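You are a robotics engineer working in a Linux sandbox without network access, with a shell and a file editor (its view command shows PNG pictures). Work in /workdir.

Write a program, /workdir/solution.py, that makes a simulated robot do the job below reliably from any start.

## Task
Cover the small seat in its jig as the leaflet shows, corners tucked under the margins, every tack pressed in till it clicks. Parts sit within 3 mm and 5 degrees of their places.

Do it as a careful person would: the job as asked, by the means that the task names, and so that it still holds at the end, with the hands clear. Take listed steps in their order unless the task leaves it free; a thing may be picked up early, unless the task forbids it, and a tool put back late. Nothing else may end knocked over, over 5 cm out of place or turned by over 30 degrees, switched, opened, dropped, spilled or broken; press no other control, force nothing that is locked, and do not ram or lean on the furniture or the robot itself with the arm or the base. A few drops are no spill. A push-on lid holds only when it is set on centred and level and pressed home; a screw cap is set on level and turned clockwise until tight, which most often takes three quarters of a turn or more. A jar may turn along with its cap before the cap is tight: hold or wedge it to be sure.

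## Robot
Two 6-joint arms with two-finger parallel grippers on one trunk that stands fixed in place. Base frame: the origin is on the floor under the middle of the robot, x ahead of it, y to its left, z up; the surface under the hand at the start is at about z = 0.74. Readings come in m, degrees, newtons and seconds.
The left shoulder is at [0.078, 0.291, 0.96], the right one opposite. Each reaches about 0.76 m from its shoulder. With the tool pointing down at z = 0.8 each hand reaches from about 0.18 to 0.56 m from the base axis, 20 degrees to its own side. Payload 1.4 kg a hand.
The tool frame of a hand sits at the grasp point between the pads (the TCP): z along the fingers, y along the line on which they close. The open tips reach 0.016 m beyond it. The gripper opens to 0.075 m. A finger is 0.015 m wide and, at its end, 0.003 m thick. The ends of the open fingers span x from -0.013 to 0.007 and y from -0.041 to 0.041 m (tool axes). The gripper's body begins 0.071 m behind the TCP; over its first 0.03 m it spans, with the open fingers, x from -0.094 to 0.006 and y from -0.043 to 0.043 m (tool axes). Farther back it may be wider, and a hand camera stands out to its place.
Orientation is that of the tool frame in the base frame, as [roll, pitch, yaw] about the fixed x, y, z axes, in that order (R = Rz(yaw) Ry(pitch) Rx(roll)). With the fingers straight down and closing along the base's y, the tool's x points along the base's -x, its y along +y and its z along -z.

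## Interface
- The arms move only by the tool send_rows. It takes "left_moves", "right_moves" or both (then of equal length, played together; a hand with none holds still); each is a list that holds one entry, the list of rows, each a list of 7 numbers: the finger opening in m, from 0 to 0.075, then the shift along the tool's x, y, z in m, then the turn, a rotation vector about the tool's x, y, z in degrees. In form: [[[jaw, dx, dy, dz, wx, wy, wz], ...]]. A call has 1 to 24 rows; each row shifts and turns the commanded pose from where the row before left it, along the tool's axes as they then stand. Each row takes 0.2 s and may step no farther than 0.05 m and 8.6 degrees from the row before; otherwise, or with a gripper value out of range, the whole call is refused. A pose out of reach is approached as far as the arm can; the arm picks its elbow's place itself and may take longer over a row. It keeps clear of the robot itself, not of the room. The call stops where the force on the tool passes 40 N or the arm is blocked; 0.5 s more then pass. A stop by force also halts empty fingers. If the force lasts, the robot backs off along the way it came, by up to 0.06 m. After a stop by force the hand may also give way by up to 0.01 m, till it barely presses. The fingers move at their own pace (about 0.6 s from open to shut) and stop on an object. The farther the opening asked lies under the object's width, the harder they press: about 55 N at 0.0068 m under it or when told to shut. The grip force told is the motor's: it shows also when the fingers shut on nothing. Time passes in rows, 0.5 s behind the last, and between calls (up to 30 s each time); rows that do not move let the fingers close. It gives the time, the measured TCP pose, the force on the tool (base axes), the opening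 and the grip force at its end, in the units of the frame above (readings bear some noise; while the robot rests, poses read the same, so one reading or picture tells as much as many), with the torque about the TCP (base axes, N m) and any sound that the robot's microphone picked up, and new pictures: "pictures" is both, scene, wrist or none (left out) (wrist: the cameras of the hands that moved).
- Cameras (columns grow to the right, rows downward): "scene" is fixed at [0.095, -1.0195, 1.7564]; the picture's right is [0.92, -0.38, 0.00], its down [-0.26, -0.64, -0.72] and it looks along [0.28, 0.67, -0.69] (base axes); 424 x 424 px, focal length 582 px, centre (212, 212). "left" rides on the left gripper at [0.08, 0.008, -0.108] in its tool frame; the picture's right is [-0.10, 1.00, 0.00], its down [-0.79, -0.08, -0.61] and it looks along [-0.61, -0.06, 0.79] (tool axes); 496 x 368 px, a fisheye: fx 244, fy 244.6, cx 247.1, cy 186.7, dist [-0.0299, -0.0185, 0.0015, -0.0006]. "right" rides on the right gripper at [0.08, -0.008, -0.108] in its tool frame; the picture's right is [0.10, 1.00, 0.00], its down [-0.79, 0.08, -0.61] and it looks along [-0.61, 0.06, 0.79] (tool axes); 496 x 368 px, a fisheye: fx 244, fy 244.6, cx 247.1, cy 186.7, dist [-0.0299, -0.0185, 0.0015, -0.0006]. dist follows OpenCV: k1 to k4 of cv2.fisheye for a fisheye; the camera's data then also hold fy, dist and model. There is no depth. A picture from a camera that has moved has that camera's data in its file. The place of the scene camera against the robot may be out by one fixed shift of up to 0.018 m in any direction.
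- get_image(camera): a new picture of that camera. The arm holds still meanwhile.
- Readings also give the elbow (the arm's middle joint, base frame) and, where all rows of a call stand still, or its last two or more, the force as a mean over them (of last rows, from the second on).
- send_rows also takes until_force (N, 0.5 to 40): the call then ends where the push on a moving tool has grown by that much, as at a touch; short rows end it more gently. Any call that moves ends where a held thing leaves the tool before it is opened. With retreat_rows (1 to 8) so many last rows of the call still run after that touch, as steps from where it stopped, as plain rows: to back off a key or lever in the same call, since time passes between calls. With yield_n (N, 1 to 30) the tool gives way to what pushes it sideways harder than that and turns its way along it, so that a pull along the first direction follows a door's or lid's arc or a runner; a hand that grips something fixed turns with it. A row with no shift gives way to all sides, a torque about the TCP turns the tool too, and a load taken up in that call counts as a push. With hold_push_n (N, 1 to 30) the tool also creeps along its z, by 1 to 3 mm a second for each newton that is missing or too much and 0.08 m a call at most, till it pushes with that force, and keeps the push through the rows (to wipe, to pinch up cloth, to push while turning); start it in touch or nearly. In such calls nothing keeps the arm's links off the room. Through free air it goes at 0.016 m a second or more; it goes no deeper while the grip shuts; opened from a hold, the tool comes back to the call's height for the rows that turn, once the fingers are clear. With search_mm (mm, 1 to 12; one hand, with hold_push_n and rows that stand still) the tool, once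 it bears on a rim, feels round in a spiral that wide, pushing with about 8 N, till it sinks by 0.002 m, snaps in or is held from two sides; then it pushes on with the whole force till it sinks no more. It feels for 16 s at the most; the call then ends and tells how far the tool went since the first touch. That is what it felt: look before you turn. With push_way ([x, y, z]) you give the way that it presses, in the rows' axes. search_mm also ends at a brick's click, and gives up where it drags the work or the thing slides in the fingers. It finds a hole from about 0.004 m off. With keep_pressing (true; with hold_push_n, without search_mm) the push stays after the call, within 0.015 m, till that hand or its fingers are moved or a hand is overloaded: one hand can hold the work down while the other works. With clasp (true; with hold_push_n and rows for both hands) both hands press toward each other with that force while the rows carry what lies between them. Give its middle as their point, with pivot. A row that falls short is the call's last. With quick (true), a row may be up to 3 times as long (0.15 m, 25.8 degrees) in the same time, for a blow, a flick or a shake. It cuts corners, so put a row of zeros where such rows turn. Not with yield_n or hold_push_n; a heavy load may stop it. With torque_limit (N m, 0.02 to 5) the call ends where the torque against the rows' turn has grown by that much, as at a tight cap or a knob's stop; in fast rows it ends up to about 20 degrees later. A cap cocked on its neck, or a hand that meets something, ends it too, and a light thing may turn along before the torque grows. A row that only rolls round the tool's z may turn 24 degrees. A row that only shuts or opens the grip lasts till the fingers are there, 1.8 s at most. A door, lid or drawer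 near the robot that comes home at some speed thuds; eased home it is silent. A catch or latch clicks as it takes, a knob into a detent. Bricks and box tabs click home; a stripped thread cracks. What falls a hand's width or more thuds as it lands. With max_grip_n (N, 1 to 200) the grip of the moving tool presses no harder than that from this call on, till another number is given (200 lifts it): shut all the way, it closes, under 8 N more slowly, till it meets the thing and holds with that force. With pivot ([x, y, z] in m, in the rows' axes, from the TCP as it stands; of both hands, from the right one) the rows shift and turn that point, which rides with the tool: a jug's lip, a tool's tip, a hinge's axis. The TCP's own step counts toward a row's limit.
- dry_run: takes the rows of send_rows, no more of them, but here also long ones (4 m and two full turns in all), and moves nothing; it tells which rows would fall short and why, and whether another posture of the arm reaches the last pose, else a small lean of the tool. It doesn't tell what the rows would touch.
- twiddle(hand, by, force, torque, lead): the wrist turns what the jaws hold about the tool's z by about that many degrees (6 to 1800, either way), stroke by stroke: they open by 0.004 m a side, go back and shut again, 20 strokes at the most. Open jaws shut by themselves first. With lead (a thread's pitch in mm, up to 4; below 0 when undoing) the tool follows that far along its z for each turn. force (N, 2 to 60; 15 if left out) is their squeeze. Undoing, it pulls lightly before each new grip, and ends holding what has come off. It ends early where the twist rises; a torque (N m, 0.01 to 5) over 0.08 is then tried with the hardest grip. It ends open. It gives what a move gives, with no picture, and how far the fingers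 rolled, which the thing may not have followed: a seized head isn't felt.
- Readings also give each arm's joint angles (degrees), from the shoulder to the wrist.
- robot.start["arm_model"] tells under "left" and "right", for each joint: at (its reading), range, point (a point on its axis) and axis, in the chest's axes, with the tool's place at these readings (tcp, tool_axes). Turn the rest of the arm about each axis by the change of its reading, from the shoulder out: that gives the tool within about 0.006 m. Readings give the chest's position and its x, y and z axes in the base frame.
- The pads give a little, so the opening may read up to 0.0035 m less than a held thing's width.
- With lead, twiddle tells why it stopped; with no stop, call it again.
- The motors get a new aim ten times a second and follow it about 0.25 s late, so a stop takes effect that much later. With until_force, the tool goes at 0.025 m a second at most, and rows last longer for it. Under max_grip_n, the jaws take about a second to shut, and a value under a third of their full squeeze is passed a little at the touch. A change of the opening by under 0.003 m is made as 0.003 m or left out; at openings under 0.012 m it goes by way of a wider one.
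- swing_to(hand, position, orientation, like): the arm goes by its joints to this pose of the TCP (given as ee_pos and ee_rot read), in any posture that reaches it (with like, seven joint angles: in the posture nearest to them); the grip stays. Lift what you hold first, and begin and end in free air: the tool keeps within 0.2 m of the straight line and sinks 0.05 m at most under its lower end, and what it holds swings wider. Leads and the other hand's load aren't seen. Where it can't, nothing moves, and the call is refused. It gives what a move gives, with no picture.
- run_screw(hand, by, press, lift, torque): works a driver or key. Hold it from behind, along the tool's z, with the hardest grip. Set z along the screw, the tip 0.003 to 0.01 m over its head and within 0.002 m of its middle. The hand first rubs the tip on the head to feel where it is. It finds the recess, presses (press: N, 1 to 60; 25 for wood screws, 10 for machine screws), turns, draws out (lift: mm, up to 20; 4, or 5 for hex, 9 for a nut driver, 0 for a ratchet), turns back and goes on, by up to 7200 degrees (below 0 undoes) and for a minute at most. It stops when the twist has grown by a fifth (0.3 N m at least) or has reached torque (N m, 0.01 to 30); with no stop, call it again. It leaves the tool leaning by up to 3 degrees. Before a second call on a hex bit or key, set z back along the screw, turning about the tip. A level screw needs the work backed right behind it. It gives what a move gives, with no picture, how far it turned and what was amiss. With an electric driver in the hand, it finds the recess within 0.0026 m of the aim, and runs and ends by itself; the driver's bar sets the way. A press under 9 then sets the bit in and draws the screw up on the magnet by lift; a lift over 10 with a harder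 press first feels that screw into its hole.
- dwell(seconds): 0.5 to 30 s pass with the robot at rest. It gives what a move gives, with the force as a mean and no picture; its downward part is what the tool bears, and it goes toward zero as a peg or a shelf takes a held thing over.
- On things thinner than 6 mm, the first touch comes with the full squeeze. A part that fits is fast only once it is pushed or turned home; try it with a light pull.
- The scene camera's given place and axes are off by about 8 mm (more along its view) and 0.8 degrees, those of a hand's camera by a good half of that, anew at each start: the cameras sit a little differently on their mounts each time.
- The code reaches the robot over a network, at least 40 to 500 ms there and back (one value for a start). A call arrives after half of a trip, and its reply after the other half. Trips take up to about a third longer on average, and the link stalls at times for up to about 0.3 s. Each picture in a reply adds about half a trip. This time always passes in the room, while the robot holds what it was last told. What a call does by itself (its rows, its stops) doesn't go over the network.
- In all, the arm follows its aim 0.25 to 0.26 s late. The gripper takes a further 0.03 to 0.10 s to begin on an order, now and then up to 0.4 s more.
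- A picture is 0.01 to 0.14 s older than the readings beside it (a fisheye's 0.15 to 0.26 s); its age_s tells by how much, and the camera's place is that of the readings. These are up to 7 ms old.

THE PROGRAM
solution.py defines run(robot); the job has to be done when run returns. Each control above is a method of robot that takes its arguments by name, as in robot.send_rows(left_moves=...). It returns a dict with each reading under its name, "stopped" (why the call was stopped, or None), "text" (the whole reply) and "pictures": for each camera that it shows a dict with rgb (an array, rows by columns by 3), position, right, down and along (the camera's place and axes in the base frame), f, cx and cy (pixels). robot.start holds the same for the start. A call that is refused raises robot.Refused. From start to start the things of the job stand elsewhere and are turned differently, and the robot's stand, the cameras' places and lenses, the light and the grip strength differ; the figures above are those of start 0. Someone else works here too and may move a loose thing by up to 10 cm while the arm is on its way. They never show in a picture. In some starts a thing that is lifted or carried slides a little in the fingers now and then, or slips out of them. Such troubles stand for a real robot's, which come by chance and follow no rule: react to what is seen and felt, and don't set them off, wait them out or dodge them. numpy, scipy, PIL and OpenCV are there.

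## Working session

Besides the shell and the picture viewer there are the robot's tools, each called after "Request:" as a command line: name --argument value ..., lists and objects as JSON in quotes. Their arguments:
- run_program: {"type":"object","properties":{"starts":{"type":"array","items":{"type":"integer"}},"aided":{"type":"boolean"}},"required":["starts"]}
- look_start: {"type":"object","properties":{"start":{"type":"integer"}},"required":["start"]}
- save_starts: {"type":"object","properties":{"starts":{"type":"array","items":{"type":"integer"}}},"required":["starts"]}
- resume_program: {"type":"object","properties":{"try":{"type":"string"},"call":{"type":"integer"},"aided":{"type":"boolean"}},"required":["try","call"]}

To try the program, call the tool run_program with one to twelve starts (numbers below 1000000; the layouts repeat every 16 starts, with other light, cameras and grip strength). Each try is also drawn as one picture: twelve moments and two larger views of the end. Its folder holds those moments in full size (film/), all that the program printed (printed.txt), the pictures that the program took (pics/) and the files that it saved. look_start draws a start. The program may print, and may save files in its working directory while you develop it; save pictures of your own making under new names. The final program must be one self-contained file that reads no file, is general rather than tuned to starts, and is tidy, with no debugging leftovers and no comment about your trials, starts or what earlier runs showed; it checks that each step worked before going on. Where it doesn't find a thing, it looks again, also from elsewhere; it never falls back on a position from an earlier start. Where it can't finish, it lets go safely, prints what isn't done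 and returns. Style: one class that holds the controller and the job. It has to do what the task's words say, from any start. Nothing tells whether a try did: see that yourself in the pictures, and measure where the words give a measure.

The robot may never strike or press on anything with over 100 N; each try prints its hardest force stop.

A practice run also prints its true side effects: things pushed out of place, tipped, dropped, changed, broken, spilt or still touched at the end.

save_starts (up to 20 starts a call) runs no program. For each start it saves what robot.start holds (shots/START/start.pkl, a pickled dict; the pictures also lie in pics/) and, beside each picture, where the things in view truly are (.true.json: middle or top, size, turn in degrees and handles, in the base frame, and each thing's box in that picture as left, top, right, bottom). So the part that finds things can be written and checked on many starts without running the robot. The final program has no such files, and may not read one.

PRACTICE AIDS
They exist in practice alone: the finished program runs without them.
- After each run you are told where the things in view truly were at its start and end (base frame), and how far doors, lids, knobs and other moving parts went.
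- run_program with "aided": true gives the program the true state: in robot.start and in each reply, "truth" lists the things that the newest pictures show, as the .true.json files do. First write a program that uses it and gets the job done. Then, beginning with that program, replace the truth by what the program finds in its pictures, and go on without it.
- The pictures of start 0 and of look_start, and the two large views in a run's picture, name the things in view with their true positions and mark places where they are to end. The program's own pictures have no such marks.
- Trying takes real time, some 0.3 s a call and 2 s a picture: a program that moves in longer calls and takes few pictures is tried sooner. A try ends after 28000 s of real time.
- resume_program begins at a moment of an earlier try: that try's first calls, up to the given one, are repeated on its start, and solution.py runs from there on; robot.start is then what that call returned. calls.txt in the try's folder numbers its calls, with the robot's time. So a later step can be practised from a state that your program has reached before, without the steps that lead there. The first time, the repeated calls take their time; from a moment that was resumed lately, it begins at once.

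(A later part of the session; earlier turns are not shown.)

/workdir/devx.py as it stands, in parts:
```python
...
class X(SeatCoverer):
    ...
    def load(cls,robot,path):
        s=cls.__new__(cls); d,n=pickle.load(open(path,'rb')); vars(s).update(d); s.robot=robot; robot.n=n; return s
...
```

Request:
run_program --starts '[14]' --aided true

```text
start 14: the program ran to its end; ended at 181 s after 128 calls; force stops 0; side effects: sp ply is still touched; picture: runs/008_start14/film.png
truly, at the start (base frame, m): firm foam slab middle [0.485, 0.325, 0.775], turned -90.0 degrees; drilled seat ply middle [0.485, -0.285, 0.765], turned -90.0 degrees; press tack middle [0.235, 0.408, 0.748], turned -126.0 degrees; press tack middle [0.301, 0.188, 0.76], turned 25.0 degrees; press tack middle [0.258, 0.161, 0.76], turned -115.0 degrees; press tack middle [0.272, 0.244, 0.76], turned 56.0 degrees; press tack middle [0.294, 0.362, 0.76], turned 170.0 degrees; press tack middle [0.232, -0.104, 0.748], turned 86.0 degrees; press tack middle [0.233, -0.006, 0.748], turned -110.0 degrees; press tack middle [0.282, -0.12, 0.76], turned -53.0 degrees; press tack middle [0.27, -0.271, 0.76], turned 78.0 degrees; press tack middle [0.349, -0.168, 0.76], turned 81.0 degrees; front linen margin middle [0.354, 0.02, 0.812], turned to -35.1 degrees (shut -60.0, open 93.0); front right linen corner middle [0.368, -0.097, 0.811], turned to -35.1 degrees (shut -60.0, open 93.0); front left linen corner middle [0.368, 0.137, 0.811], turned to -35.1 degrees (shut -60.0, open 93.0); left linen margin middle [0.46, 0.151, 0.812], turned to -35.1 degrees (shut -60.0, open 93.0)
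truly, at the end (base frame, m): firm foam slab middle [0.485, 0.325, 0.775], turned -90.0 degrees; drilled seat ply middle [0.486, -0.285, 0.764], turned -90.0 degrees; press tack middle [0.235, 0.408, 0.748], turned -126.0 degrees; press tack middle [0.301, 0.188, 0.76], turned 25.0 degrees; press tack middle [0.258, 0.161, 0.76], turned -115.0 degrees; press tack middle [0.273, 0.244, 0.76], turned 56.0 degrees; press tack middle [0.294, 0.362, 0.76], turned 170.0 degrees; press tack middle [0.232, -0.104, 0.748], turned 86.0 degrees; press tack middle [0.233, -0.006, 0.748], turned -110.0 degrees; press tack middle [0.282, -0.12, 0.76], turned -53.0 degrees; press tack middle [0.349, -0.168, 0.76], turned 81.0 degrees; right linen margin middle [0.46, -0.112, 0.812], turned to -35.5 degrees (shut -60.0, open 93.0); front right linen corner middle [0.368, -0.098, 0.811], turned to -35.6 degrees (shut -60.0, open 93.0); back right linen corner middle [0.553, -0.098, 0.811], turned to -35.6 degrees (shut -60.0, open 93.0); covering jig middle [0.43, 0.02, 0.753], turned -90.0 degrees; sewn linen cover middle [0.46, 0.02, 0.774], turned -90.0 degrees
truly, parts that move: front linen margin turns from -60 (shut) to 93 (open) degrees: -35.1 at the start, -35.1 to -35.1 on the way, -35.1 at the end; front right linen corner turns from -60 (shut) to 93 (open) degrees: -35.1 at the start, -35.6 to -35.1 on the way, -35.6 at the end; front left linen corner turns from -60 (shut) to 93 (open) degrees: -35.1 at the start, -35.1 to -35.1 on the way, -35.1 at the end; left linen margin turns from -60 (shut) to 93 (open) degrees: -35.1 at the start, -35.1 to -35.1 on the way, -35.1 at the end; right linen margin turns from -60 (shut) to 93 (open) degrees: -35.1 at the start, -35.5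 to -35.1 on the way, -35.5 at the end; back right linen corner turns from -60 (shut) to 93 (open) degrees: -35.1 at the start, -35.6 to -35.1 on the way, -35.6 at the end
```

```bash
cd /workdir; cat runs/008_start14/out.txt | cut -c1-200 | grep -v look;  python3 - <<'E'
import pickle,numpy as np,cv2
o,org=pickle.load(open('/workdir/runs/008_start14/views.pkl','rb'))
ims=[cv2.resize((255*(o[i][0]['rgb']/255)**0.6).astype(np.uint8),None,fx=2,fy=2,interpolation=cv2.INTER_CUBIC) for i in (1,4,5,6)]
cv2.imwrite('/workdir/v/a.png',np.vstack([np.hstack(ims[:2]),np.hstack(ims[2:])])[...,::-1])
E
```

```text
right [ 0.04 -0.27  0.06 -0.17  0.29 -0.2 ] [-2.4 -4.5 -2. ] [0.4 0.8 1.1] [-0.48 -0.54  0.18] [ 1.6  0.5 -0.7] [ 0.04 -0.63]
left [ 0.34  0.06 -0.13  1.48  0.67 -1.87] [-2.8  3.6  2.6] [0.5 1.2 2.1] [-0.24  0.13 -0.13] [10.  -1.5 -0.5] [ 0.06 -0.11]
CHECKPOINT surveyed 32
#35  t 61.0 p [-159.6  429.9  195.5] lag [ 0.4 -0.1 -2.6] F [ 0.4  0.3 -0.5] w 0.0 39.4
#38  t 64.5 p [-390.7  609.7  178.3] lag [-0.6 -0.3  0.3] F [-0.8 -0.3  0.4] w 0.0 39.7
#41  t 66.7 p [-361.2  625.6  177.8] lag [ 0.1  0.5 -0.1] F [ 0.  -1.8  0.3] w 0.0 39.7
#44  t 68.9 p [-388.3  611.3  196.9] lag [ 0.4  1.3 -1.1] F [ 0.   0.8 -0.3] w 0.0 39.1
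#47  t 73.4 p [-388.1  610.3  178.1] lag [1.9 0.3 0.1] F [ 0.2 -0.4  0.2] w 0.0 39.9
#50  t 76.2 p [-387.9  609.9  177.4] lag [ 2.2 -0.1 -0.6] F [-0.1  0.6  0.1] w 0.0749 0.1
#53  t 78.7 p [-388.8  610.1  177.6] lag [ 1.3  0.1 -0.4] F [ 0.2 -0.3  0.2] w 0.0239 0.0
#59 pitch 0 t 86.5 p [ -34.  -335.5   38.4] lag [ 1.  -0.2  2.1] F [-0.3  0.   0.6] w 0.0 37.7
#60 pitch 0 t 87.9 p [ -33.7 -335.4   35.3] lag [ 1.3 -0.1  2. ] F [ 0.  -0.8  0.3] w 0.0 38.1
#61 pitch 0 t 89.2 p [ -34.1 -335.5   33.7] lag [ 0.9 -0.2  3.4] F [0.1 0.8 2. ] w 0.0 37.6
#62 pitch 0 t 90.5 p [ -34.  -335.6   33.5] lag [ 1.  -0.3  6.2] F [0.  0.4 2.6] w 0.0 37.3
#63 pitch 0 t 91.8 p [ -33.9 -335.4   33.3] lag [ 1.1 -0.1  9. ] F [-1.  -0.4  4.3] w 0.0 37.8
#64 pitch 0 t 93.1 p [ -33.9 -335.5   33.2] lag [ 1.1 -0.2 11.9] F [0.2 0.  6.8] w 0.0 37.3
#65 pitch 0 t 94.5 p [ -33.8 -335.6   32.9] lag [ 1.2 -0.3 14.6] F [-0.6  0.2  6.5] w 0.0 37.3
#66  t 95.4 p [ -34.2 -335.4   33.4] lag [ 1.2 -0.3 14.6] F [0.3 0.3 7.3] w 0.0 37.7
#72 pitch 15 t 102.7 p [ -34.5 -335.8   38.1] lag [ 0.6 -0.6  2.4] F [0.2 0.6 0.6] w 0.0 37.5
#73 pitch 15 t 104.0 p [ -34.5 -335.7   34.7] lag [ 0.5 -0.5  2. ] F [-0.1  0.3  0.8] w 0.0 37.4
#74 pitch 15 t 105.3 p [ -34.3 -335.8   33.9] lag [ 0.7 -0.6  4.2] F [0.2 0.3 2.8] w 0.0 37.7
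#75 pitch 15 t 106.7 p [ -34.3 -335.8   33.7] lag [ 0.7 -0.6  7. ] F [-1.4 -0.2  4.7] w 0.0 36.9
#76 pitch 15 t 108.0 p [ -34.3 -335.9   33.5] lag [ 0.7 -0.7  9.8] F [-1.9 -0.2  6.7] w 0.0 37.4
#77 pitch 15 t 109.3 p [ -34.3 -335.3   33.5] lag [ 0.7 -0.1 12.8] F [-1.8 -0.3  7.4] w 0.0 38.0
#78 pitch 15 t 110.7 p [ -34.2 -335.6   33.4] lag [ 0.8 -0.4 15.7] F [-2.3  0.9  9.7] w 0.0 38.1
#79  t 111.6 p [ -34.1 -335.9   34.1] lag [ 0.8 -0.4 15.7] F [-2.7  0.7  9.7] w 0.0 37.5
#85 pitch 30 t 119.0 p [ -34.5 -335.9   36.9] lag [ 0.4 -0.5  1.1] F [ 0.7  0.5 -0.1] w 0.0 37.6
#86 pitch 30 t 120.3 p [ -35.  -335.5   34.1] lag [-0.2 -0.5  1.3] F [-0.2 -0.1  0.6] w 0.0 37.4
#87 pitch 30 t 121.6 p [ -33.8 -335.6   33.8] lag [ 1.  -0.6  4. ] F [-1.1  0.7  2.3] w 0.0 38.1
#88 pitch 30 t 122.9 p [ -32.8 -335.9   33.8] lag [ 2.1 -0.9  7. ] F [-2.8  0.4  3.8] w 0.0 37.9
#89 pitch 30 t 124.3 p [ -31.8 -335.4   33.2] lag [ 3.1 -0.4  9.4] F [-2.8  0.   6.5] w 0.0 38.0
#90 pitch 30 t 125.6 p [ -31.  -335.7   33. ] lag [ 3.9 -0.7 12.2] F [-3.6  0.4  7.8] w 0.0 37.9
#91 pitch 30 t 127.0 p [ -28.8 -335.7   32.9] lag [ 6.1 -0.7 15.1] F [-3.5 -0.8  9.7] w 0.0 37.5
#92  t 127.9 p [ -28.9 -335.9   34.2] lag [ 6.1 -0.7 15.1] F [-3.9  0.3  9.2] w 0.0 38.0
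#98 pitch 40 t 135.2 p [ -36.  -336.3   37.1] lag [-0.8 -0.5  1.5] F [0.7 0.  0.1] w 0.0 37.7
#99 pitch 40 t 136.5 p [ -35.2 -336.3   34. ] lag [-0.1 -0.5  1.4] F [-0.3  0.4  0.2] w 0.0 37.6
#100 pitch 40 t 137.8 p [ -33.7 -336.    33.5] lag [ 1.4 -0.6  3.9] F [-2.1  0.8  1.4] w 0.0 37.6
#101 pitch 40 t 139.2 p [ -31.6 -336.3   33.3] lag [ 3.5 -0.9  6.7] F [-0.6 -0.7  3.2] w 0.0 37.5
#102 pitch 40 t 140.5 p [ -29.  -336.5   33.2] lag [ 6.1 -0.7  9.6] F [-2.7  0.6  3.9] w 0.0 37.7
#103 pitch 40 t 141.8 p [ -26.1 -336.3   32.9] lag [ 9.  -0.6 12.3] F [-0.8 -0.3  3.8] w 0.0 37.8
#104 pitch 40 t 143.1 p [ -22.9 -336.8   32.6] lag [12.2 -1.1 15. ] F [-2.7  0.4  5.8] w 0.0 37.6
#105  t 144.1 p [ -24.2 -336.4   33.5] lag [12.2 -1.1 15. ] F [-3.6  0.   6.3] w 0.0 38.3
#111 pitch -20 t 152.4 p [ -34.9 -335.6   38.3] lag [ 0.2 -0.4  2.5] F [-0.9 -0.8 -0.2] w 0.0 37.7
#112 pitch -20 t 153.8 p [ -34.3 -335.3   35.5] lag [ 0.8 -0.6  2.6] F [-0.1  0.5 -0.5] w 0.0 37.6
#113 pitch -20 t 155.1 p [ -34.2 -335.5   34.4] lag [ 0.9 -0.3  4.5] F [ 0.1 -0.5  2.4] w 0.0 37.6
#114 pitch -20 t 156.4 p [ -34.2 -335.4   34.2] lag [ 0.9 -0.7  7.3] F [ 0.6 -0.5  2. ] w 0.0 38.0
#115 pitch -20 t 157.7 p [ -34.2 -335.4   34.1] lag [ 0.9 -0.7 10.2] F [ 1.  -0.3  4. ] w 0.0 38.0
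#116 pitch -20 t 159.0 p [ -34.4 -335.4   33.7] lag [ 0.7 -0.7 12.8] F [0.2 0.5 3.9] w 0.0 38.0
#117 pitch -20 t 160.4 p [ -34.4 -335.2   33.5] lag [ 0.7 -0.5 15.6] F [ 1.  -0.3  4.9] w 0.0 37.6
#118  t 161.3 p [ -34.4 -335.4   34.4] lag [ 0.7 -0.5 15.6] F [0.7 0.3 5.4] w 0.0 37.8
#121 until6 t 166.7 p [ -35.9 -335.3   34.4] lag [0. 0. 0.] F [0.5 0.1 1.2] w 0.0 38.1 stopped in row 8 (right hand): the force on the tool changed by as much as was asked; the commanded pose now lies
#122 rest t 168.0 p [ -35.9 -335.3   34.4] lag [0. 0. 0.] F [0.6 0.2 1.4] w 0.0 37.3
#123 hold 5 t 170.6 p [ -35.9 -335.1   33.9] lag [0. 0. 0.] F [-1.4 -0.1  5.7] w 0.0 37.2
#124 hold 10 t 173.1 p [ -36.1 -335.3   33.8] lag [0. 0. 0.] F [-1.5 -0.3 11.1] w 0.0 37.7
#125 hold 20 t 175.7 p [ -35.9 -335.3   32.8] lag [0. 0. 0.] F [-6.4 -0.2 21.3] w 0.0 37.7
#126 hold 30 t 178.2 p [ -36.  -334.9   31.7] lag [0. 0. 0.] F [-9.7  1.  29.6] w 0.0 37.9
#127 rest t 179.6 p [ -36.  -334.9   31.7] lag [0. 0. 0.] F [-9.5  0.6 29.9] w 0.0 37.9
#128 up t 180.8 p [ -41.3 -335.1   33.7] lag [ -6.4  -0.1 -29.3] F [-3.7  0.4 11.7] w 0.0 37.8
```

View /workdir/v/a.png

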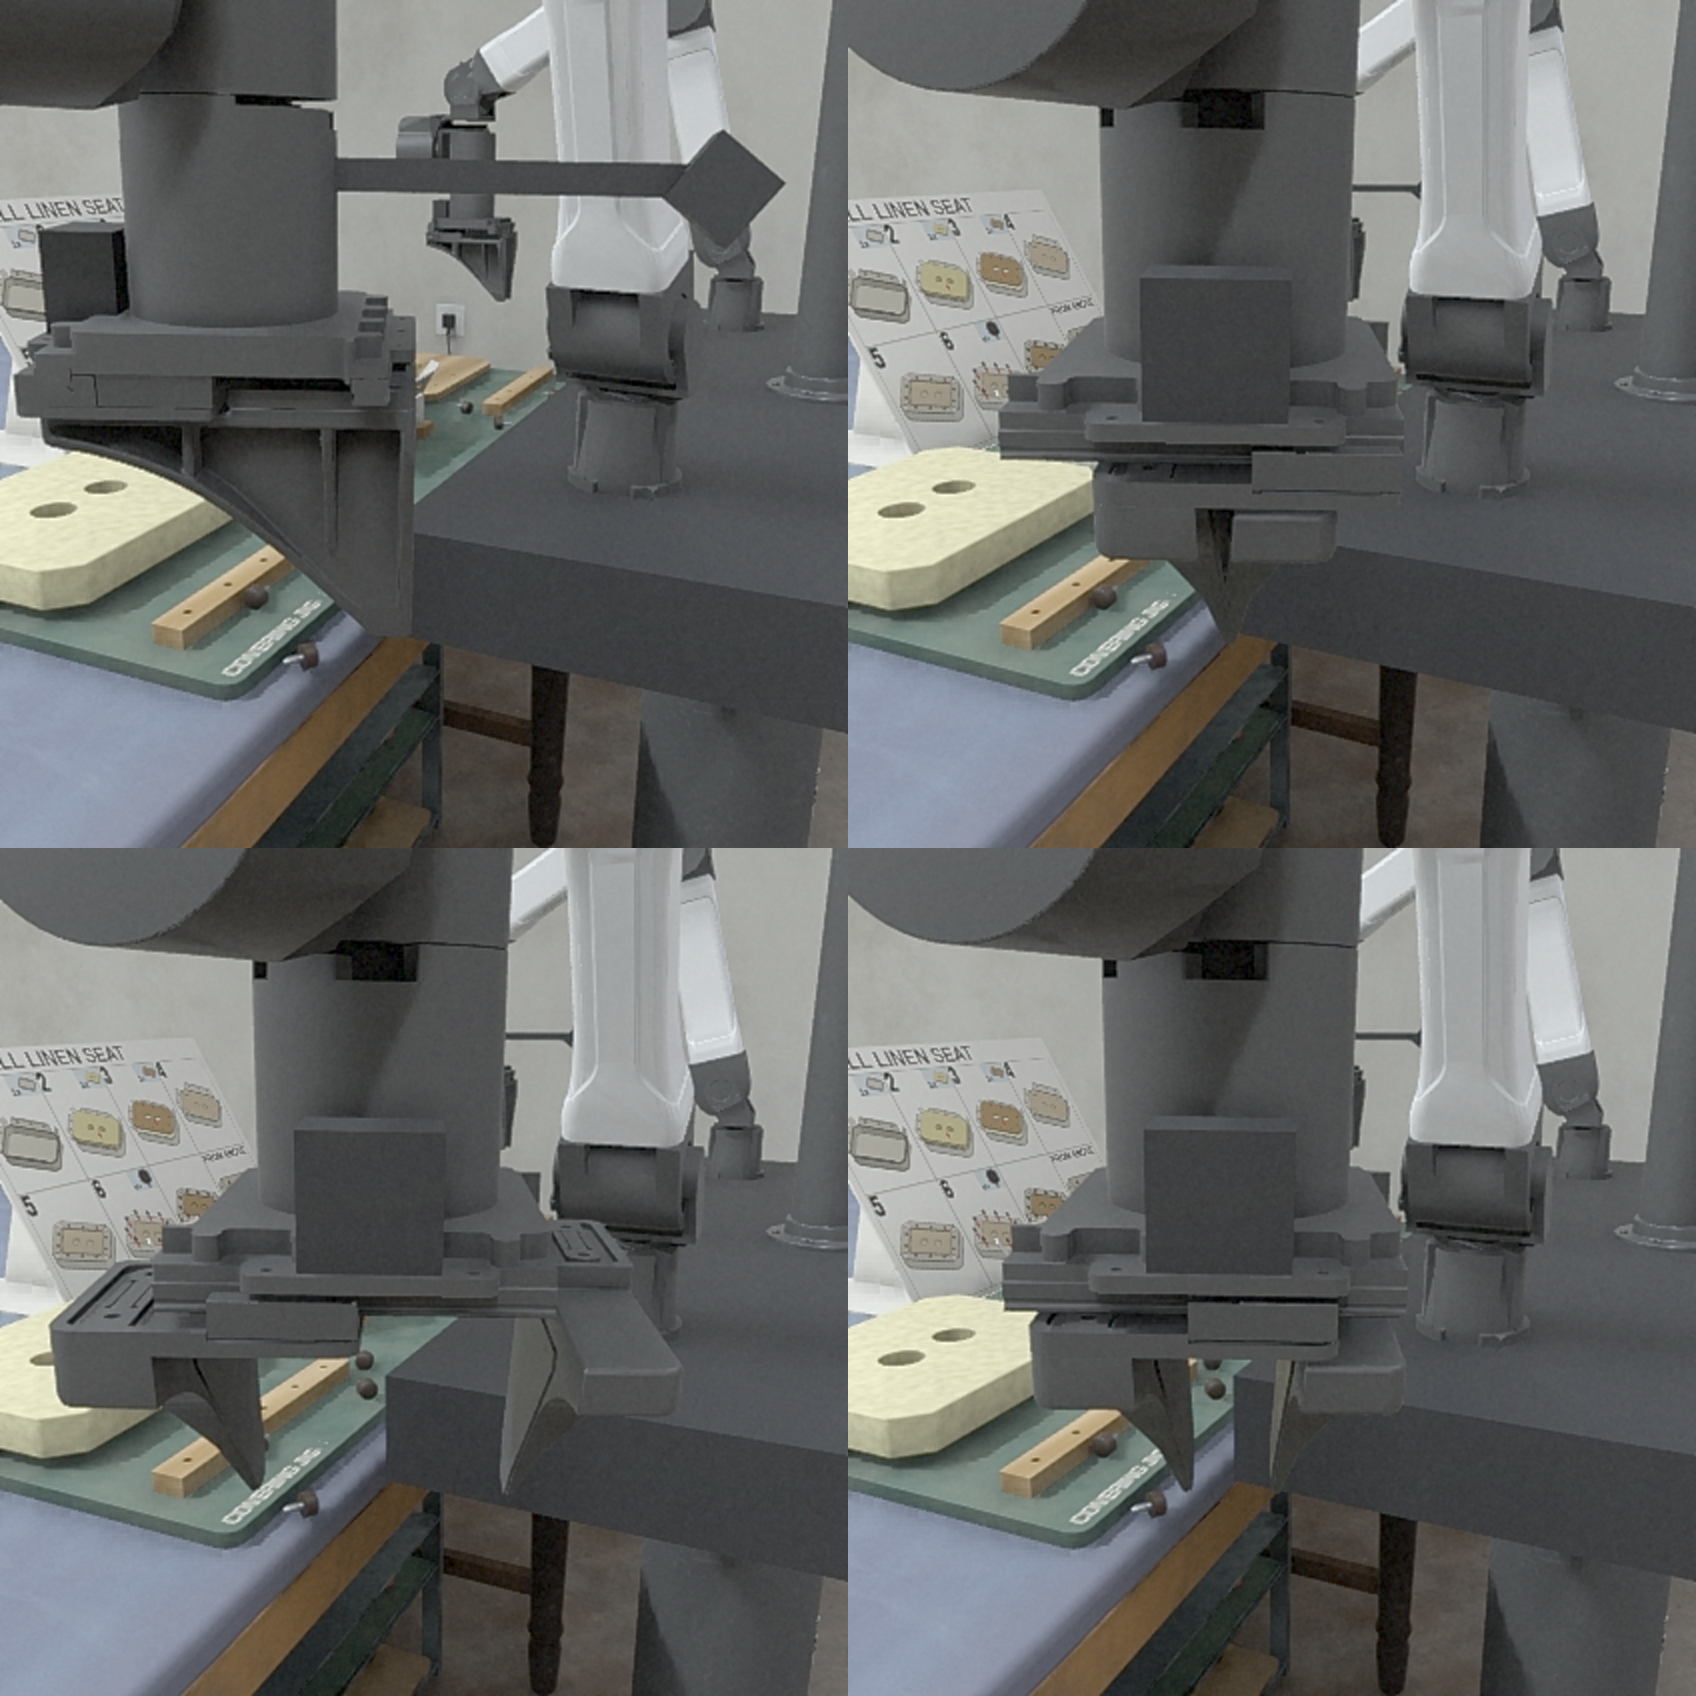

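```bash
cd /workdir; ls; cat core.py
```

```text
__pycache__
cal1.py
cal2.py
core.py
dev.py
devx.py
kin.py
mont.py
pics
reach.py
runs
shots
solution.py
start0
t1.py
v
vis.py
from types import SimpleNamespace as Bag

import cv2
import numpy as np
from scipy.linalg import solve_triangular
from scipy.spatial.transform import Rotation

SIDES = ('left', 'right')
JOINTS = [0, 1, 3, 4, 5, 6]
UP = np.array([0., 0., 1.])
TIP = 0.016

# The jig's frame: origin on the mat under the middle of the seat, x away from the robot, z up.
RACK_HOLES = np.array([(-0.145, s * 0.305 + k * 0.045, 0.015) for s in (1, -1) for k in range(-2, 3)])
PLY_HOLES = np.array([(s * 0.076, k * 0.06, 0.) for s in (1, -1) for k in (-1, 0, 1)]
                     + [(s * 0.03, k * 0.101, 0.) for s in (1, -1) for k in (1, -1)])

# An arm's errors: joint zeros, camera shift and turn, base shift and tilt, sag, link lengths, play, lens.
ZERO, SHIFT, TURN, BASE, TILT, SAG, LINK, PLAY, LENS = (
    slice(a, b) for a, b in zip((0, 6, 9, 12, 15, 17, 21, 23, 26), (6, 9, 12, 15, 17, 21, 23, 26, 29)))
ARM_PRIOR = np.r_[np.zeros(17), np.radians([0.03, 0.1, 0.8, 0.8]), 0, 0, np.radians([0.11, 0.04, 0.04]), 0, 0.5, 0.5]
ARM_SPREAD = np.r_[np.radians([2, 1, 1, 1.2, 1.2, 4]), [0.003] * 3, np.radians([0.4] * 3), [0.015] * 3,
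                   np.radians([1, 1]), np.radians([0.08, 0.12, 0.4, 1]), 0.001, 0.001, np.radians([0.05] * 3),
                   0.002, 0.4, 0.4]
SLACK = np.radians([0.06, 0.04, 0.05, 0.1, 0.08, 0.08])


def unit(v):
    v = np.asarray(v, float)
    return v / np.linalg.norm(v, axis=-1, keepdims=True)


def skew(v):
    return np.array([[0, -v[2], v[1]], [v[2], 0, -v[0]], [-v[1], v[0], 0]])


def turn(v):
    """The rotation matrix of a rotation vector."""
    return cv2.Rodrigues(np.asarray(v, float))[0]


def rotvec(rot):
    return Rotation.from_matrix(rot).as_rotvec()


def squared(rot):
    u, _, v = np.linalg.svd(rot)
    return u @ v


def about_z(degrees):
    return turn(UP * np.radians(degrees))


def wrap(degrees):
    return (degrees + 180) % 360 - 180


def bearing(v):
    return np.degrees(np.arctan2(v[1], v[0]))


def attitude(yaw=0., pitch=0., roll=0.):
    """A tool that faces along yaw, its fingers swung forward by pitch and to the right by roll."""
    return (about_z(yaw) @ turn([-np.radians(roll), 0, 0]) @ turn([0, -np.radians(pitch), 0])
            @ np.diag([-1., 1., -1.]))


def forward(arm, q):
    """Tool place and axes, joint points and joint axes at the joint angles q (radians)."""
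    rot, shift, points, axes = np.eye(3), np.zeros(3), [], []
    for point, axis, angle in zip(arm.points, arm.axes, q - arm.q0):
        points.append(rot @ point + shift)
        axes.append(rot @ axis)
        rot = rot @ turn(axis * angle)
        shift = points[-1] - rot @ point
    return rot @ arm.tcp + shift, rot @ arm.tool, np.array(points), np.array(axes)


def inverse(arm, pos, rot, q):
    """Joint angles near q for a tool pose, or None."""
    last = np.inf
    for _ in range(40):
        p, r, points, axes = forward(arm, q)
        miss = np.r_[pos - p, 0.2 * rotvec(rot @ r.T)]
        size = np.linalg.norm(miss)
        if size < 2e-5:
            return q
        if abs(last - size) < 1e-5:
            break
        last = size
        jac = np.vstack([np.cross(axes, p - points).T, 0.2 * axes.T])
        step = np.linalg.solve(jac.T @ jac + 1e-6 * np.eye(6), jac.T @ miss)
        q = np.clip(q + step * min(1, 0.5 / np.abs(step).max()), arm.low, arm.high)
    return None


def weight_torques(rot, points, axes):
    """About what the arm's own weight puts on joints two to five."""
    masses = [((points[1] + points[2]) / 2, 1.3), ((points[2] + points[3]) / 2, 1.0), (points[3], 0.4),
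              (points[4], 0.4), (points[5] + 0.03 * rot[:, 2], 0.7)]
    torques = []
    for j in range(1, 5):
        lever = sum(mass * (place - points[j]) for place, mass in masses[j - 1:])
        torques.append(9.81 * (axes[j, 1] * lever[0] - axes[j, 0] * lever[1]))
    return np.array(torques)


def to_pixels(lens, points):
    """Pixels of points that are given in the camera's axes."""
    r = np.hypot(points[..., 0], points[..., 1]) + 1e-12
    angle = np.arctan2(r, points[..., 2])
    if lens.dist is None:
        bent = np.tan(np.minimum(angle, 1.5))
    else:
        bent = angle * np.polyval(np.r_[lens.dist[::-1], 1], np.minimum(angle, 1.6) ** 2)
    return points[..., :2] * (bent / r)[..., None] * lens.focal + lens.centre


def to_rays(lens, pixels):
    m = (np.asarray(pixels, float) - lens.centre) / lens.focal
    bent = np.linalg.norm(m, axis=-1) + 1e-12
    angle = np.arctan(bent)
    if lens.dist is not None:
        for _ in range(8):
            angle = bent / np.polyval(np.r_[lens.dist[::-1], 1], angle ** 2)
    return np.concatenate([m * (np.sin(angle) / bent)[..., None], np.cos(angle)[..., None]], -1)


def project(view, points):
    return to_pixels(view.lens, (np.asarray(points, float) - view.pos) @ view.rot)


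def on_level(view, pixels, z):
    rays = to_rays(view.lens, pixels) @ view.rot.T
    return view.pos + rays * ((z - view.pos[2]) / np.minimum(rays[..., 2], -1e-6))[..., None]


def sample(image, pixels):
    flat = np.asarray(pixels, np.float32).reshape(-1, 2)
    grid = np.resize(flat, (-(-len(flat) // 1024), 1024, 2))
    values = cv2.remap(image, grid, None, cv2.INTER_LINEAR)
    return values.reshape(-1, *image.shape[2:])[:len(flat)].reshape(*np.shape(pixels)[:-1], *image.shape[2:])


def wood_holes(rgb):
    """Middles of the small dark spots that have wood all round."""
    red = rgb[..., 0]
    ground = cv2.blur(cv2.morphologyEx(rgb, cv2.MORPH_CLOSE, cv2.getStructuringElement(cv2.MORPH_ELLIPSE, (17, 17))),
                      (5, 5))
    woody = (ground[..., 0] > 1.1 * ground[..., 1]) & (ground[..., 1] > 1.15 * ground[..., 2]) & (ground[..., 0] > 40)
    count, labels, boxes, _ = cv2.connectedComponentsWithStats(((red < 0.7 * ground[..., 0]) & woody).astype(np.uint8))
    found = []
    for i in range(1, count):
        x, y, w, h, area = boxes[i]
        if area < 3 or max(w, h) > 18 or min(x, y, red.shape[1] - x - w, red.shape[0] - y - h) < 4:
            continue
        window = np.s_[y - 3:y + h + 3, x - 3:x + w + 3]
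        spot = (labels[window] == i).astype(np.uint8)
        inner = cv2.dilate(spot, np.ones((3, 3)))
        ring = rgb[window][cv2.dilate(spot, np.ones((5, 5))) > inner]
        level = np.median(ring[:, 0])
        wood = (ring[:, 0] > 1.08 * ring[:, 1]) & (ring[:, 1] > 1.12 * ring[:, 2])
        weight = np.clip(0.92 - red[window] / level, 0, 0.45) * inner
        if wood.mean() > 0.95 and ring[:, 0].min() > 0.7 * level and weight.sum() > 1:
            rows, columns = np.mgrid[window]
            found.append([(weight * columns).sum() / weight.sum(), (weight * rows).sum() / weight.sum()])
    return np.array(found).reshape(-1, 2)


def match_pattern(pattern, seen, turns, reach, tolerance):
    """Lay a flat pattern on seen points: (score, pairs, turn, shift) of the best fit."""
    best = (0, [], 0, np.zeros(2))
    middle = pattern.mean(0)
    for angle in turns if len(seen) else ():
        turned = (pattern - middle) @ about_z(angle)[:2, :2].T + middle
        offsets = seen[None] - turned[:, None]
        shifts = offsets.reshape(-1, 2)
        shifts = shifts[np.linalg.norm(shifts, axis=1) < reach]
        if not len(shifts):
            continue
        gaps = np.linalg.norm(offsets[None] - shifts[:, None, None], axis=-1)
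        scores = np.clip(1 - (gaps.min(2) / tolerance) ** 2, 0, 1).sum(1) - 0.3 * np.linalg.norm(shifts, axis=1) / reach
        k = scores.argmax()
        if scores[k] > best[0]:
            pairs = [(i, row.argmin()) for i, row in enumerate(gaps[k]) if row.min() < tolerance]
            best = (scores[k], pairs, angle, shifts[k])
    return best


class Trouble(Exception):
    """A step that didn't work."""


class SeatCoverer:
    def __init__(self, robot):
        self.robot = robot
        self.reply = robot.start
        self.arms = {side: self.make_arm(side, k) for k, side in enumerate(SIDES)}
        self.origin, self.heading = np.array([0.5, 0., 0.752]), np.eye(3)
        self.prior, self.spread = np.tile(ARM_PRIOR, 2), np.tile(ARM_SPREAD, 2)
        self.fit = self.prior.copy()
        self.covariance = np.diag(self.spread ** 2)
        self.sightings = []
        self.take(robot.start)
        for arm in self.arms.values():
            arm.aim = arm.now.pos, arm.now.rot

    # ---------------------------------------------------------------- the arms and their errors

    def make_arm(self, side, index):
        start = self.robot.start
        model, picture = start['arm_model'][side], start['pictures'][side]
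        chest, axes = np.array(start['chest position']), np.array(start['chest axes']).T
        limits = np.radians(model['range'])[JOINTS]
        arm = Bag(side=side, params=slice(index * len(ARM_PRIOR), (index + 1) * len(ARM_PRIOR)),
                  q0=np.radians(model['at'])[JOINTS], low=limits[:, 0] + 0.03, high=limits[:, 1] - 0.03,
                  points=np.array(model['point'])[JOINTS] @ axes.T + chest,
                  axes=unit(np.array(model['axis'])[JOINTS] @ axes.T), tcp=axes @ model['tcp'] + chest,
                  tool=squared(axes @ np.array(model['tool_axes']).T), now=None, slack=np.zeros(6), slack_at=None,
                  jaw=min(0.075, start[side + '_width']))
        arm.low[2] = np.radians(21)
        rot = Rotation.from_euler('xyz', start[side + '_ee_rot'], degrees=True).as_matrix()
        arm.camera_pos = rot.T @ (picture['position'] - np.array(start[side + '_ee_pos']))
        arm.camera_rot = rot.T @ squared(np.array([picture[k] for k in ('right', 'down', 'along')]).T)
        arm.lens = Bag(focal=np.array([picture['f'], picture['fy']]), centre=np.array([picture['cx'], picture['cy']]),
                       dist=np.array(picture['dist']))
        return arm

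    def take(self, reply):
        """Keep the readings of a reply."""
        self.reply = reply
        for side, arm in self.arms.items():
            q = np.radians(reply[side + '_joint angles'])[JOINTS]
            lag = np.zeros(6) if arm.now is None else np.clip(arm.now.lag + (q - arm.now.q) / np.radians(0.15), -1, 1)
            arm.now = Bag(q=q, lag=lag, pos=np.array(reply[side + '_ee_pos']),
                          rot=Rotation.from_euler('xyz', reply[side + '_ee_rot'], degrees=True).as_matrix())
            arm.width, arm.force = reply[side + '_width'], self.heading.T @ reply[side + '_contact_force']

    def true_tool(self, arm, reading, slack=0.):
        """Where the tool really is in the jig's frame at a reading, and how that depends on the arm's errors."""
        x = self.fit[arm.params]
        p0, r0, points, axes = forward(arm, reading.q)
        torques = weight_torques(r0, points, axes)
        errors = x[ZERO] + slack
        errors[1:5] += x[SAG] * torques
        errors[[0, 4, 5]] -= x[PLAY] * reading.lag[[0, 4, 5]]
        p1, r1, points, axes = forward(arm, reading.q + errors)
        links = unit(points[2:4] - points[1:3])
        frame = self.heading.T @ turn(np.r_[x[TILT], 0])
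        foot = self.heading.T @ (points[0] - self.origin) + x[BASE]
        pos = foot + frame @ (p1 + reading.pos - p0 + x[LINK] @ links - points[0])
        rot = frame @ r1 @ r0.T @ reading.rot
        points, axes = foot + (points - points[0]) @ frame.T, axes @ frame.T
        joints = np.vstack([np.cross(axes, pos - points).T, axes.T])
        jac = np.zeros((6, len(x)))
        jac[:, ZERO], jac[:, SAG] = joints, joints[:, 1:5] * torques
        jac[:, PLAY] = -joints[:, [0, 4, 5]] * reading.lag[[0, 4, 5]]
        jac[:3, BASE], jac[:3, LINK] = np.eye(3), frame @ links.T
        jac[:3, TILT], jac[3:, TILT] = np.cross(self.heading[:2], pos - foot).T, self.heading[:2].T
        return pos, rot, jac

    def slack_near(self, arm, q):
        """The joints' play as last seen; it counts only near that posture."""
        if arm.slack_at is None:
            return np.zeros(6)
        return arm.slack * np.exp(-np.sum((q - arm.slack_at) ** 2) / 0.3 ** 2)

    def tool(self, arm):
        return self.true_tool(arm, arm.now, self.slack_near(arm, arm.now.q))[:2]

    def posture(self, arm, pos, rot, near=None):
        """The reading at which the tool really has this pose, or None if it is out of reach."""
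        want_pos, want_rot = self.origin + self.heading @ pos, self.heading @ rot
        if near is None:
            wrist = want_pos - 0.2 * want_rot[:, 2] - 0.044 * want_rot[:, 0] - arm.points[0]
            swing = np.radians(bearing(wrist))
            roll = np.radians(wrap(bearing([want_rot[1, 1], -want_rot[0, 1]]) - bearing(wrist)))
            sign = np.sign(arm.axes[0, 2])
            q = np.clip([sign * swing, 0.6, 1.4, 0.9, 1.57, -sign * roll], arm.low, arm.high)
            near = Bag(q=q, lag=arm.now.lag)
            near.pos, near.rot = forward(arm, q)[:2]
        wide = Bag(**{**vars(arm), 'low': arm.low - 0.1, 'high': arm.high + 0.1})
        for _ in range(3):
            p, r, _ = self.true_tool(arm, near, self.slack_near(arm, near.q))
            goal_pos = near.pos + self.heading @ (pos - p)
            goal_rot = self.heading @ rot @ r.T @ self.heading.T @ near.rot
            q = inverse(wide, goal_pos, goal_rot, near.q)
            if q is None:
                return None
            near = Bag(q=q, lag=arm.now.lag, pos=goal_pos, rot=goal_rot)
        return near if np.all(q > arm.low) and np.all(q < arm.high) else None

    # ---------------------------------------------------------------- seeing

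    def place_view(self, view, slack=0.):
        """Give a hand camera's picture its true place and lens; returns how the place depends on the errors."""
        arm = self.arms[view.side]
        x = self.fit[arm.params]
        view.tool_pos, view.tool_rot, jac = self.true_tool(arm, view.reading, slack)
        lever = view.tool_rot @ (arm.camera_pos + x[SHIFT])
        view.pos, view.rot = view.tool_pos + lever, view.tool_rot @ turn(x[TURN]) @ arm.camera_rot
        view.lens = Bag(focal=arm.lens.focal * (1 + x[LENS][0]), centre=arm.lens.centre + x[LENS][1:],
                        dist=arm.lens.dist)
        jac[:3] -= skew(lever) @ jac[3:]
        jac[:3, SHIFT] = jac[3:, TURN] = view.tool_rot
        return jac

    def make_view(self, arm, picture):
        axes = squared(np.array([picture[k] for k in ('right', 'down', 'along')]).T)
        reading = Bag(**{**vars(arm.now), 'rot': axes @ arm.camera_rot.T})
        view = Bag(side=arm.side, reading=reading, rgb=picture['rgb'].astype(np.float32), width=arm.width, marks=[])
        self.place_view(view, self.slack_near(arm, reading.q))
        return view

    def new_part(self, pose, spread):
        """Add the unknown pose (x, y, z, turns about x, y, z) of a thing to the fit; returns where it is kept."""
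        self.prior, self.spread, self.fit = np.r_[self.prior, pose], np.r_[self.spread, spread], np.r_[self.fit, pose]
        self.covariance = np.pad(self.covariance, (0, 6))
        self.covariance[-6:, -6:] = np.diag(np.square(spread))
        return slice(len(self.fit) - 6, len(self.fit))

    def on_part(self, part, points):
        if part is None:
            return np.array(points, float)
        return self.fit[part][:3] + np.asarray(points, float) @ turn(self.fit[part][3:]).T

    def mark_model(self, view, marks):
        """Where marks (part, point) should show, how that depends on the fit, and on the joints' play."""
        arm = self.arms[view.side]
        place = self.place_view(view)
        points = np.array([self.on_part(mark[0], mark[1]) for mark in marks])
        pixels = project(view, points)
        slopes = np.stack([project(view, points + step) - pixels for step in 1e-6 * np.eye(3)], -1) / 1e-6
        jac = np.zeros((len(marks), 2, len(self.fit)))
        for row, slope, point, pixel, mark in zip(jac, slopes, points, pixels, marks):
            own = np.hstack([-slope, slope @ skew(point - view.pos)]) @ place
            own[:, LENS] = np.c_[pixel - view.lens.centre, np.eye(2)]
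            row[:, arm.params] = own
            if mark[0] is not None:
                row[:, mark[0]] = np.hstack([slope, -slope @ skew(point - self.fit[mark[0]][:3])])
        jac = jac.reshape(-1, len(self.fit))
        return pixels.ravel(), jac, jac[:, arm.params][:, ZERO] * SLACK

    def weigh(self, view):
        """Turn a picture's marks (part, point, pixel, blur) into their share of the normal equations."""
        pixels, jac, play = self.mark_model(view, view.marks)
        miss = np.concatenate([mark[2] for mark in view.marks]) - pixels
        noise = np.diag(np.repeat([mark[3] for mark in view.marks], 2) ** 2) + play @ play.T
        root = np.linalg.cholesky(noise)
        view.rows = solve_triangular(root, jac, lower=True)
        view.values = solve_triangular(root, miss + jac @ self.fit, lower=True)
        view.slack = SLACK * (play.T @ np.linalg.solve(noise, miss))

    def refit(self, views):
        for view in views:
            self.weigh(view)
        normal, right = np.diag(self.spread ** -2.), self.prior / self.spread ** 2
        for view in self.sightings:
            n = view.rows.shape[1]
            normal[:n, :n] += view.rows.T @ view.rows
            right[:n] += view.rows.T @ view.values
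        self.covariance = np.linalg.inv(normal)
        self.fit = self.covariance @ right

    def learn(self, view, marks):
        """Refine the fit by the marks seen in a picture, leaving out those that don't agree with the rest."""
        marks = list(marks)
        while marks:
            pixels, jac, play = self.mark_model(view, marks)
            miss = np.concatenate([mark[2] for mark in marks]) - pixels
            doubt = jac @ self.covariance @ jac.T
            noise = np.diag(np.repeat([mark[3] for mark in marks], 2) ** 2 + 1e-3 * np.diag(doubt)) + play @ play.T
            sureness = np.linalg.inv(doubt + 2 * noise)
            odd = np.abs(sureness @ miss / np.sqrt(np.diag(sureness))).reshape(-1, 2).max(1)
            if odd.max() < 4:
                break
            marks.pop(odd.argmax())
        arm = self.arms[view.side]
        if marks:
            view.marks = marks
            self.sightings.append(view)
            own = [other for other in self.sightings if other.side == view.side]
            for _ in range(3):
                self.refit(own if len(own) < 16 else [view])
            self.weigh(view)
            arm.slack, arm.slack_at = view.slack, view.reading.q
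        self.place_view(view, self.slack_near(arm, view.reading.q))
        return len(marks)

    def hole_marks(self, view, holes, part, points, reach):
        """Pair the holes seen in a picture with the drilled holes of a part."""
        places = self.on_part(part, points)
        seen = on_level(view, holes, places[:, 2].mean())[:, :2]
        turns = np.arange(-8, 9, 2) if reach > 0.01 else [0]
        _, pairs, _, _ = match_pattern(places[:, :2], seen, turns, reach, 0.004)
        return [(part, points[i], holes[k], 0.15) for i, k in pairs]

    # ---------------------------------------------------------------- moving

    def send(self, arm, rows, **options):
        """Play rows, 24 to a call; a picture comes with the last call only."""
        pictures = options.pop('pictures', 'none')
        for i in range(0, len(rows), 24):
            shown = pictures if i + 24 >= len(rows) else 'none'
            self.take(self.robot.send_rows(**{arm.side + '_moves': [rows[i:i + 24]]}, pictures=shown, **options))
            if self.reply['stopped']:
                break
        if self.reply['stopped'] or 'hold_push_n' in options or 'yield_n' in options:
            arm.aim = arm.now.pos, arm.now.rot
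        return self.reply

    def rows_to(self, arm, pos, rot, step):
        """Rows that take the arm's aim straight to a pose as the readings give it."""
        here, axes = arm.aim
        twist = rotvec(axes.T @ rot)
        count = int(max(np.linalg.norm(pos - here) / step, np.degrees(np.linalg.norm(twist)) / 8.4)) + 1
        rows = []
        for _ in range(count):
            rows.append([float(v) for v in (arm.jaw, *(axes.T @ (pos - here) / count), *np.degrees(twist / count))])
            axes = axes @ turn(twist / count)
        arm.aim = pos, rot
        return rows

    def move(self, arm, *poses, step=0.04, jaw=None, rest=0, **options):
        """Go through poses of the jig's frame in straight lines."""
        goals = [self.posture(arm, np.asarray(pos, float), rot) for pos, rot in poses]
        if any(goal is None for goal in goals):
            raise Trouble(f'a place is out of the {arm.side} arm\'s reach')
        arm.jaw = arm.jaw if jaw is None else jaw
        rows = [row for goal in goals for row in self.rows_to(arm, goal.pos, goal.rot, step)]
        return self.send(arm, rows + [[float(arm.jaw)] + [0.] * 6] * rest, **options)

    def nudge(self, arm, shift, spin=(0, 0, 0), step=0.01, rest=0, **options):
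        """Shift and turn the aim by so much in the jig's frame."""
        pos, rot = arm.aim
        rows = self.rows_to(arm, pos + self.heading @ shift, turn(self.heading @ spin) @ rot, step)
        return self.send(arm, rows + [[float(arm.jaw)] + [0.] * 6] * rest, **options)

    def settle(self, arm, pos, rot, within=0.0006, tries=4):
        """Take out what the soft joints left over."""
        for _ in range(tries):
            here, axes = self.tool(arm)
            if np.linalg.norm(pos - here) < within:
                break
            self.nudge(arm, 0.85 * (pos - here), 0.6 * rotvec(rot @ axes.T), rest=1)

    def grip(self, arm, jaw, force=None):
        arm.jaw = jaw
        options = {} if force is None else {'max_grip_n': force}
        self.send(arm, [[float(jaw)] + [0.] * 6] * (1 if force is None else 4), **options)
        return arm.width

    def picture(self, arm):
        self.send(arm, [[float(arm.jaw)] + [0.] * 6], pictures='wrist')
        return self.make_view(arm, self.reply['pictures'][arm.side])
```

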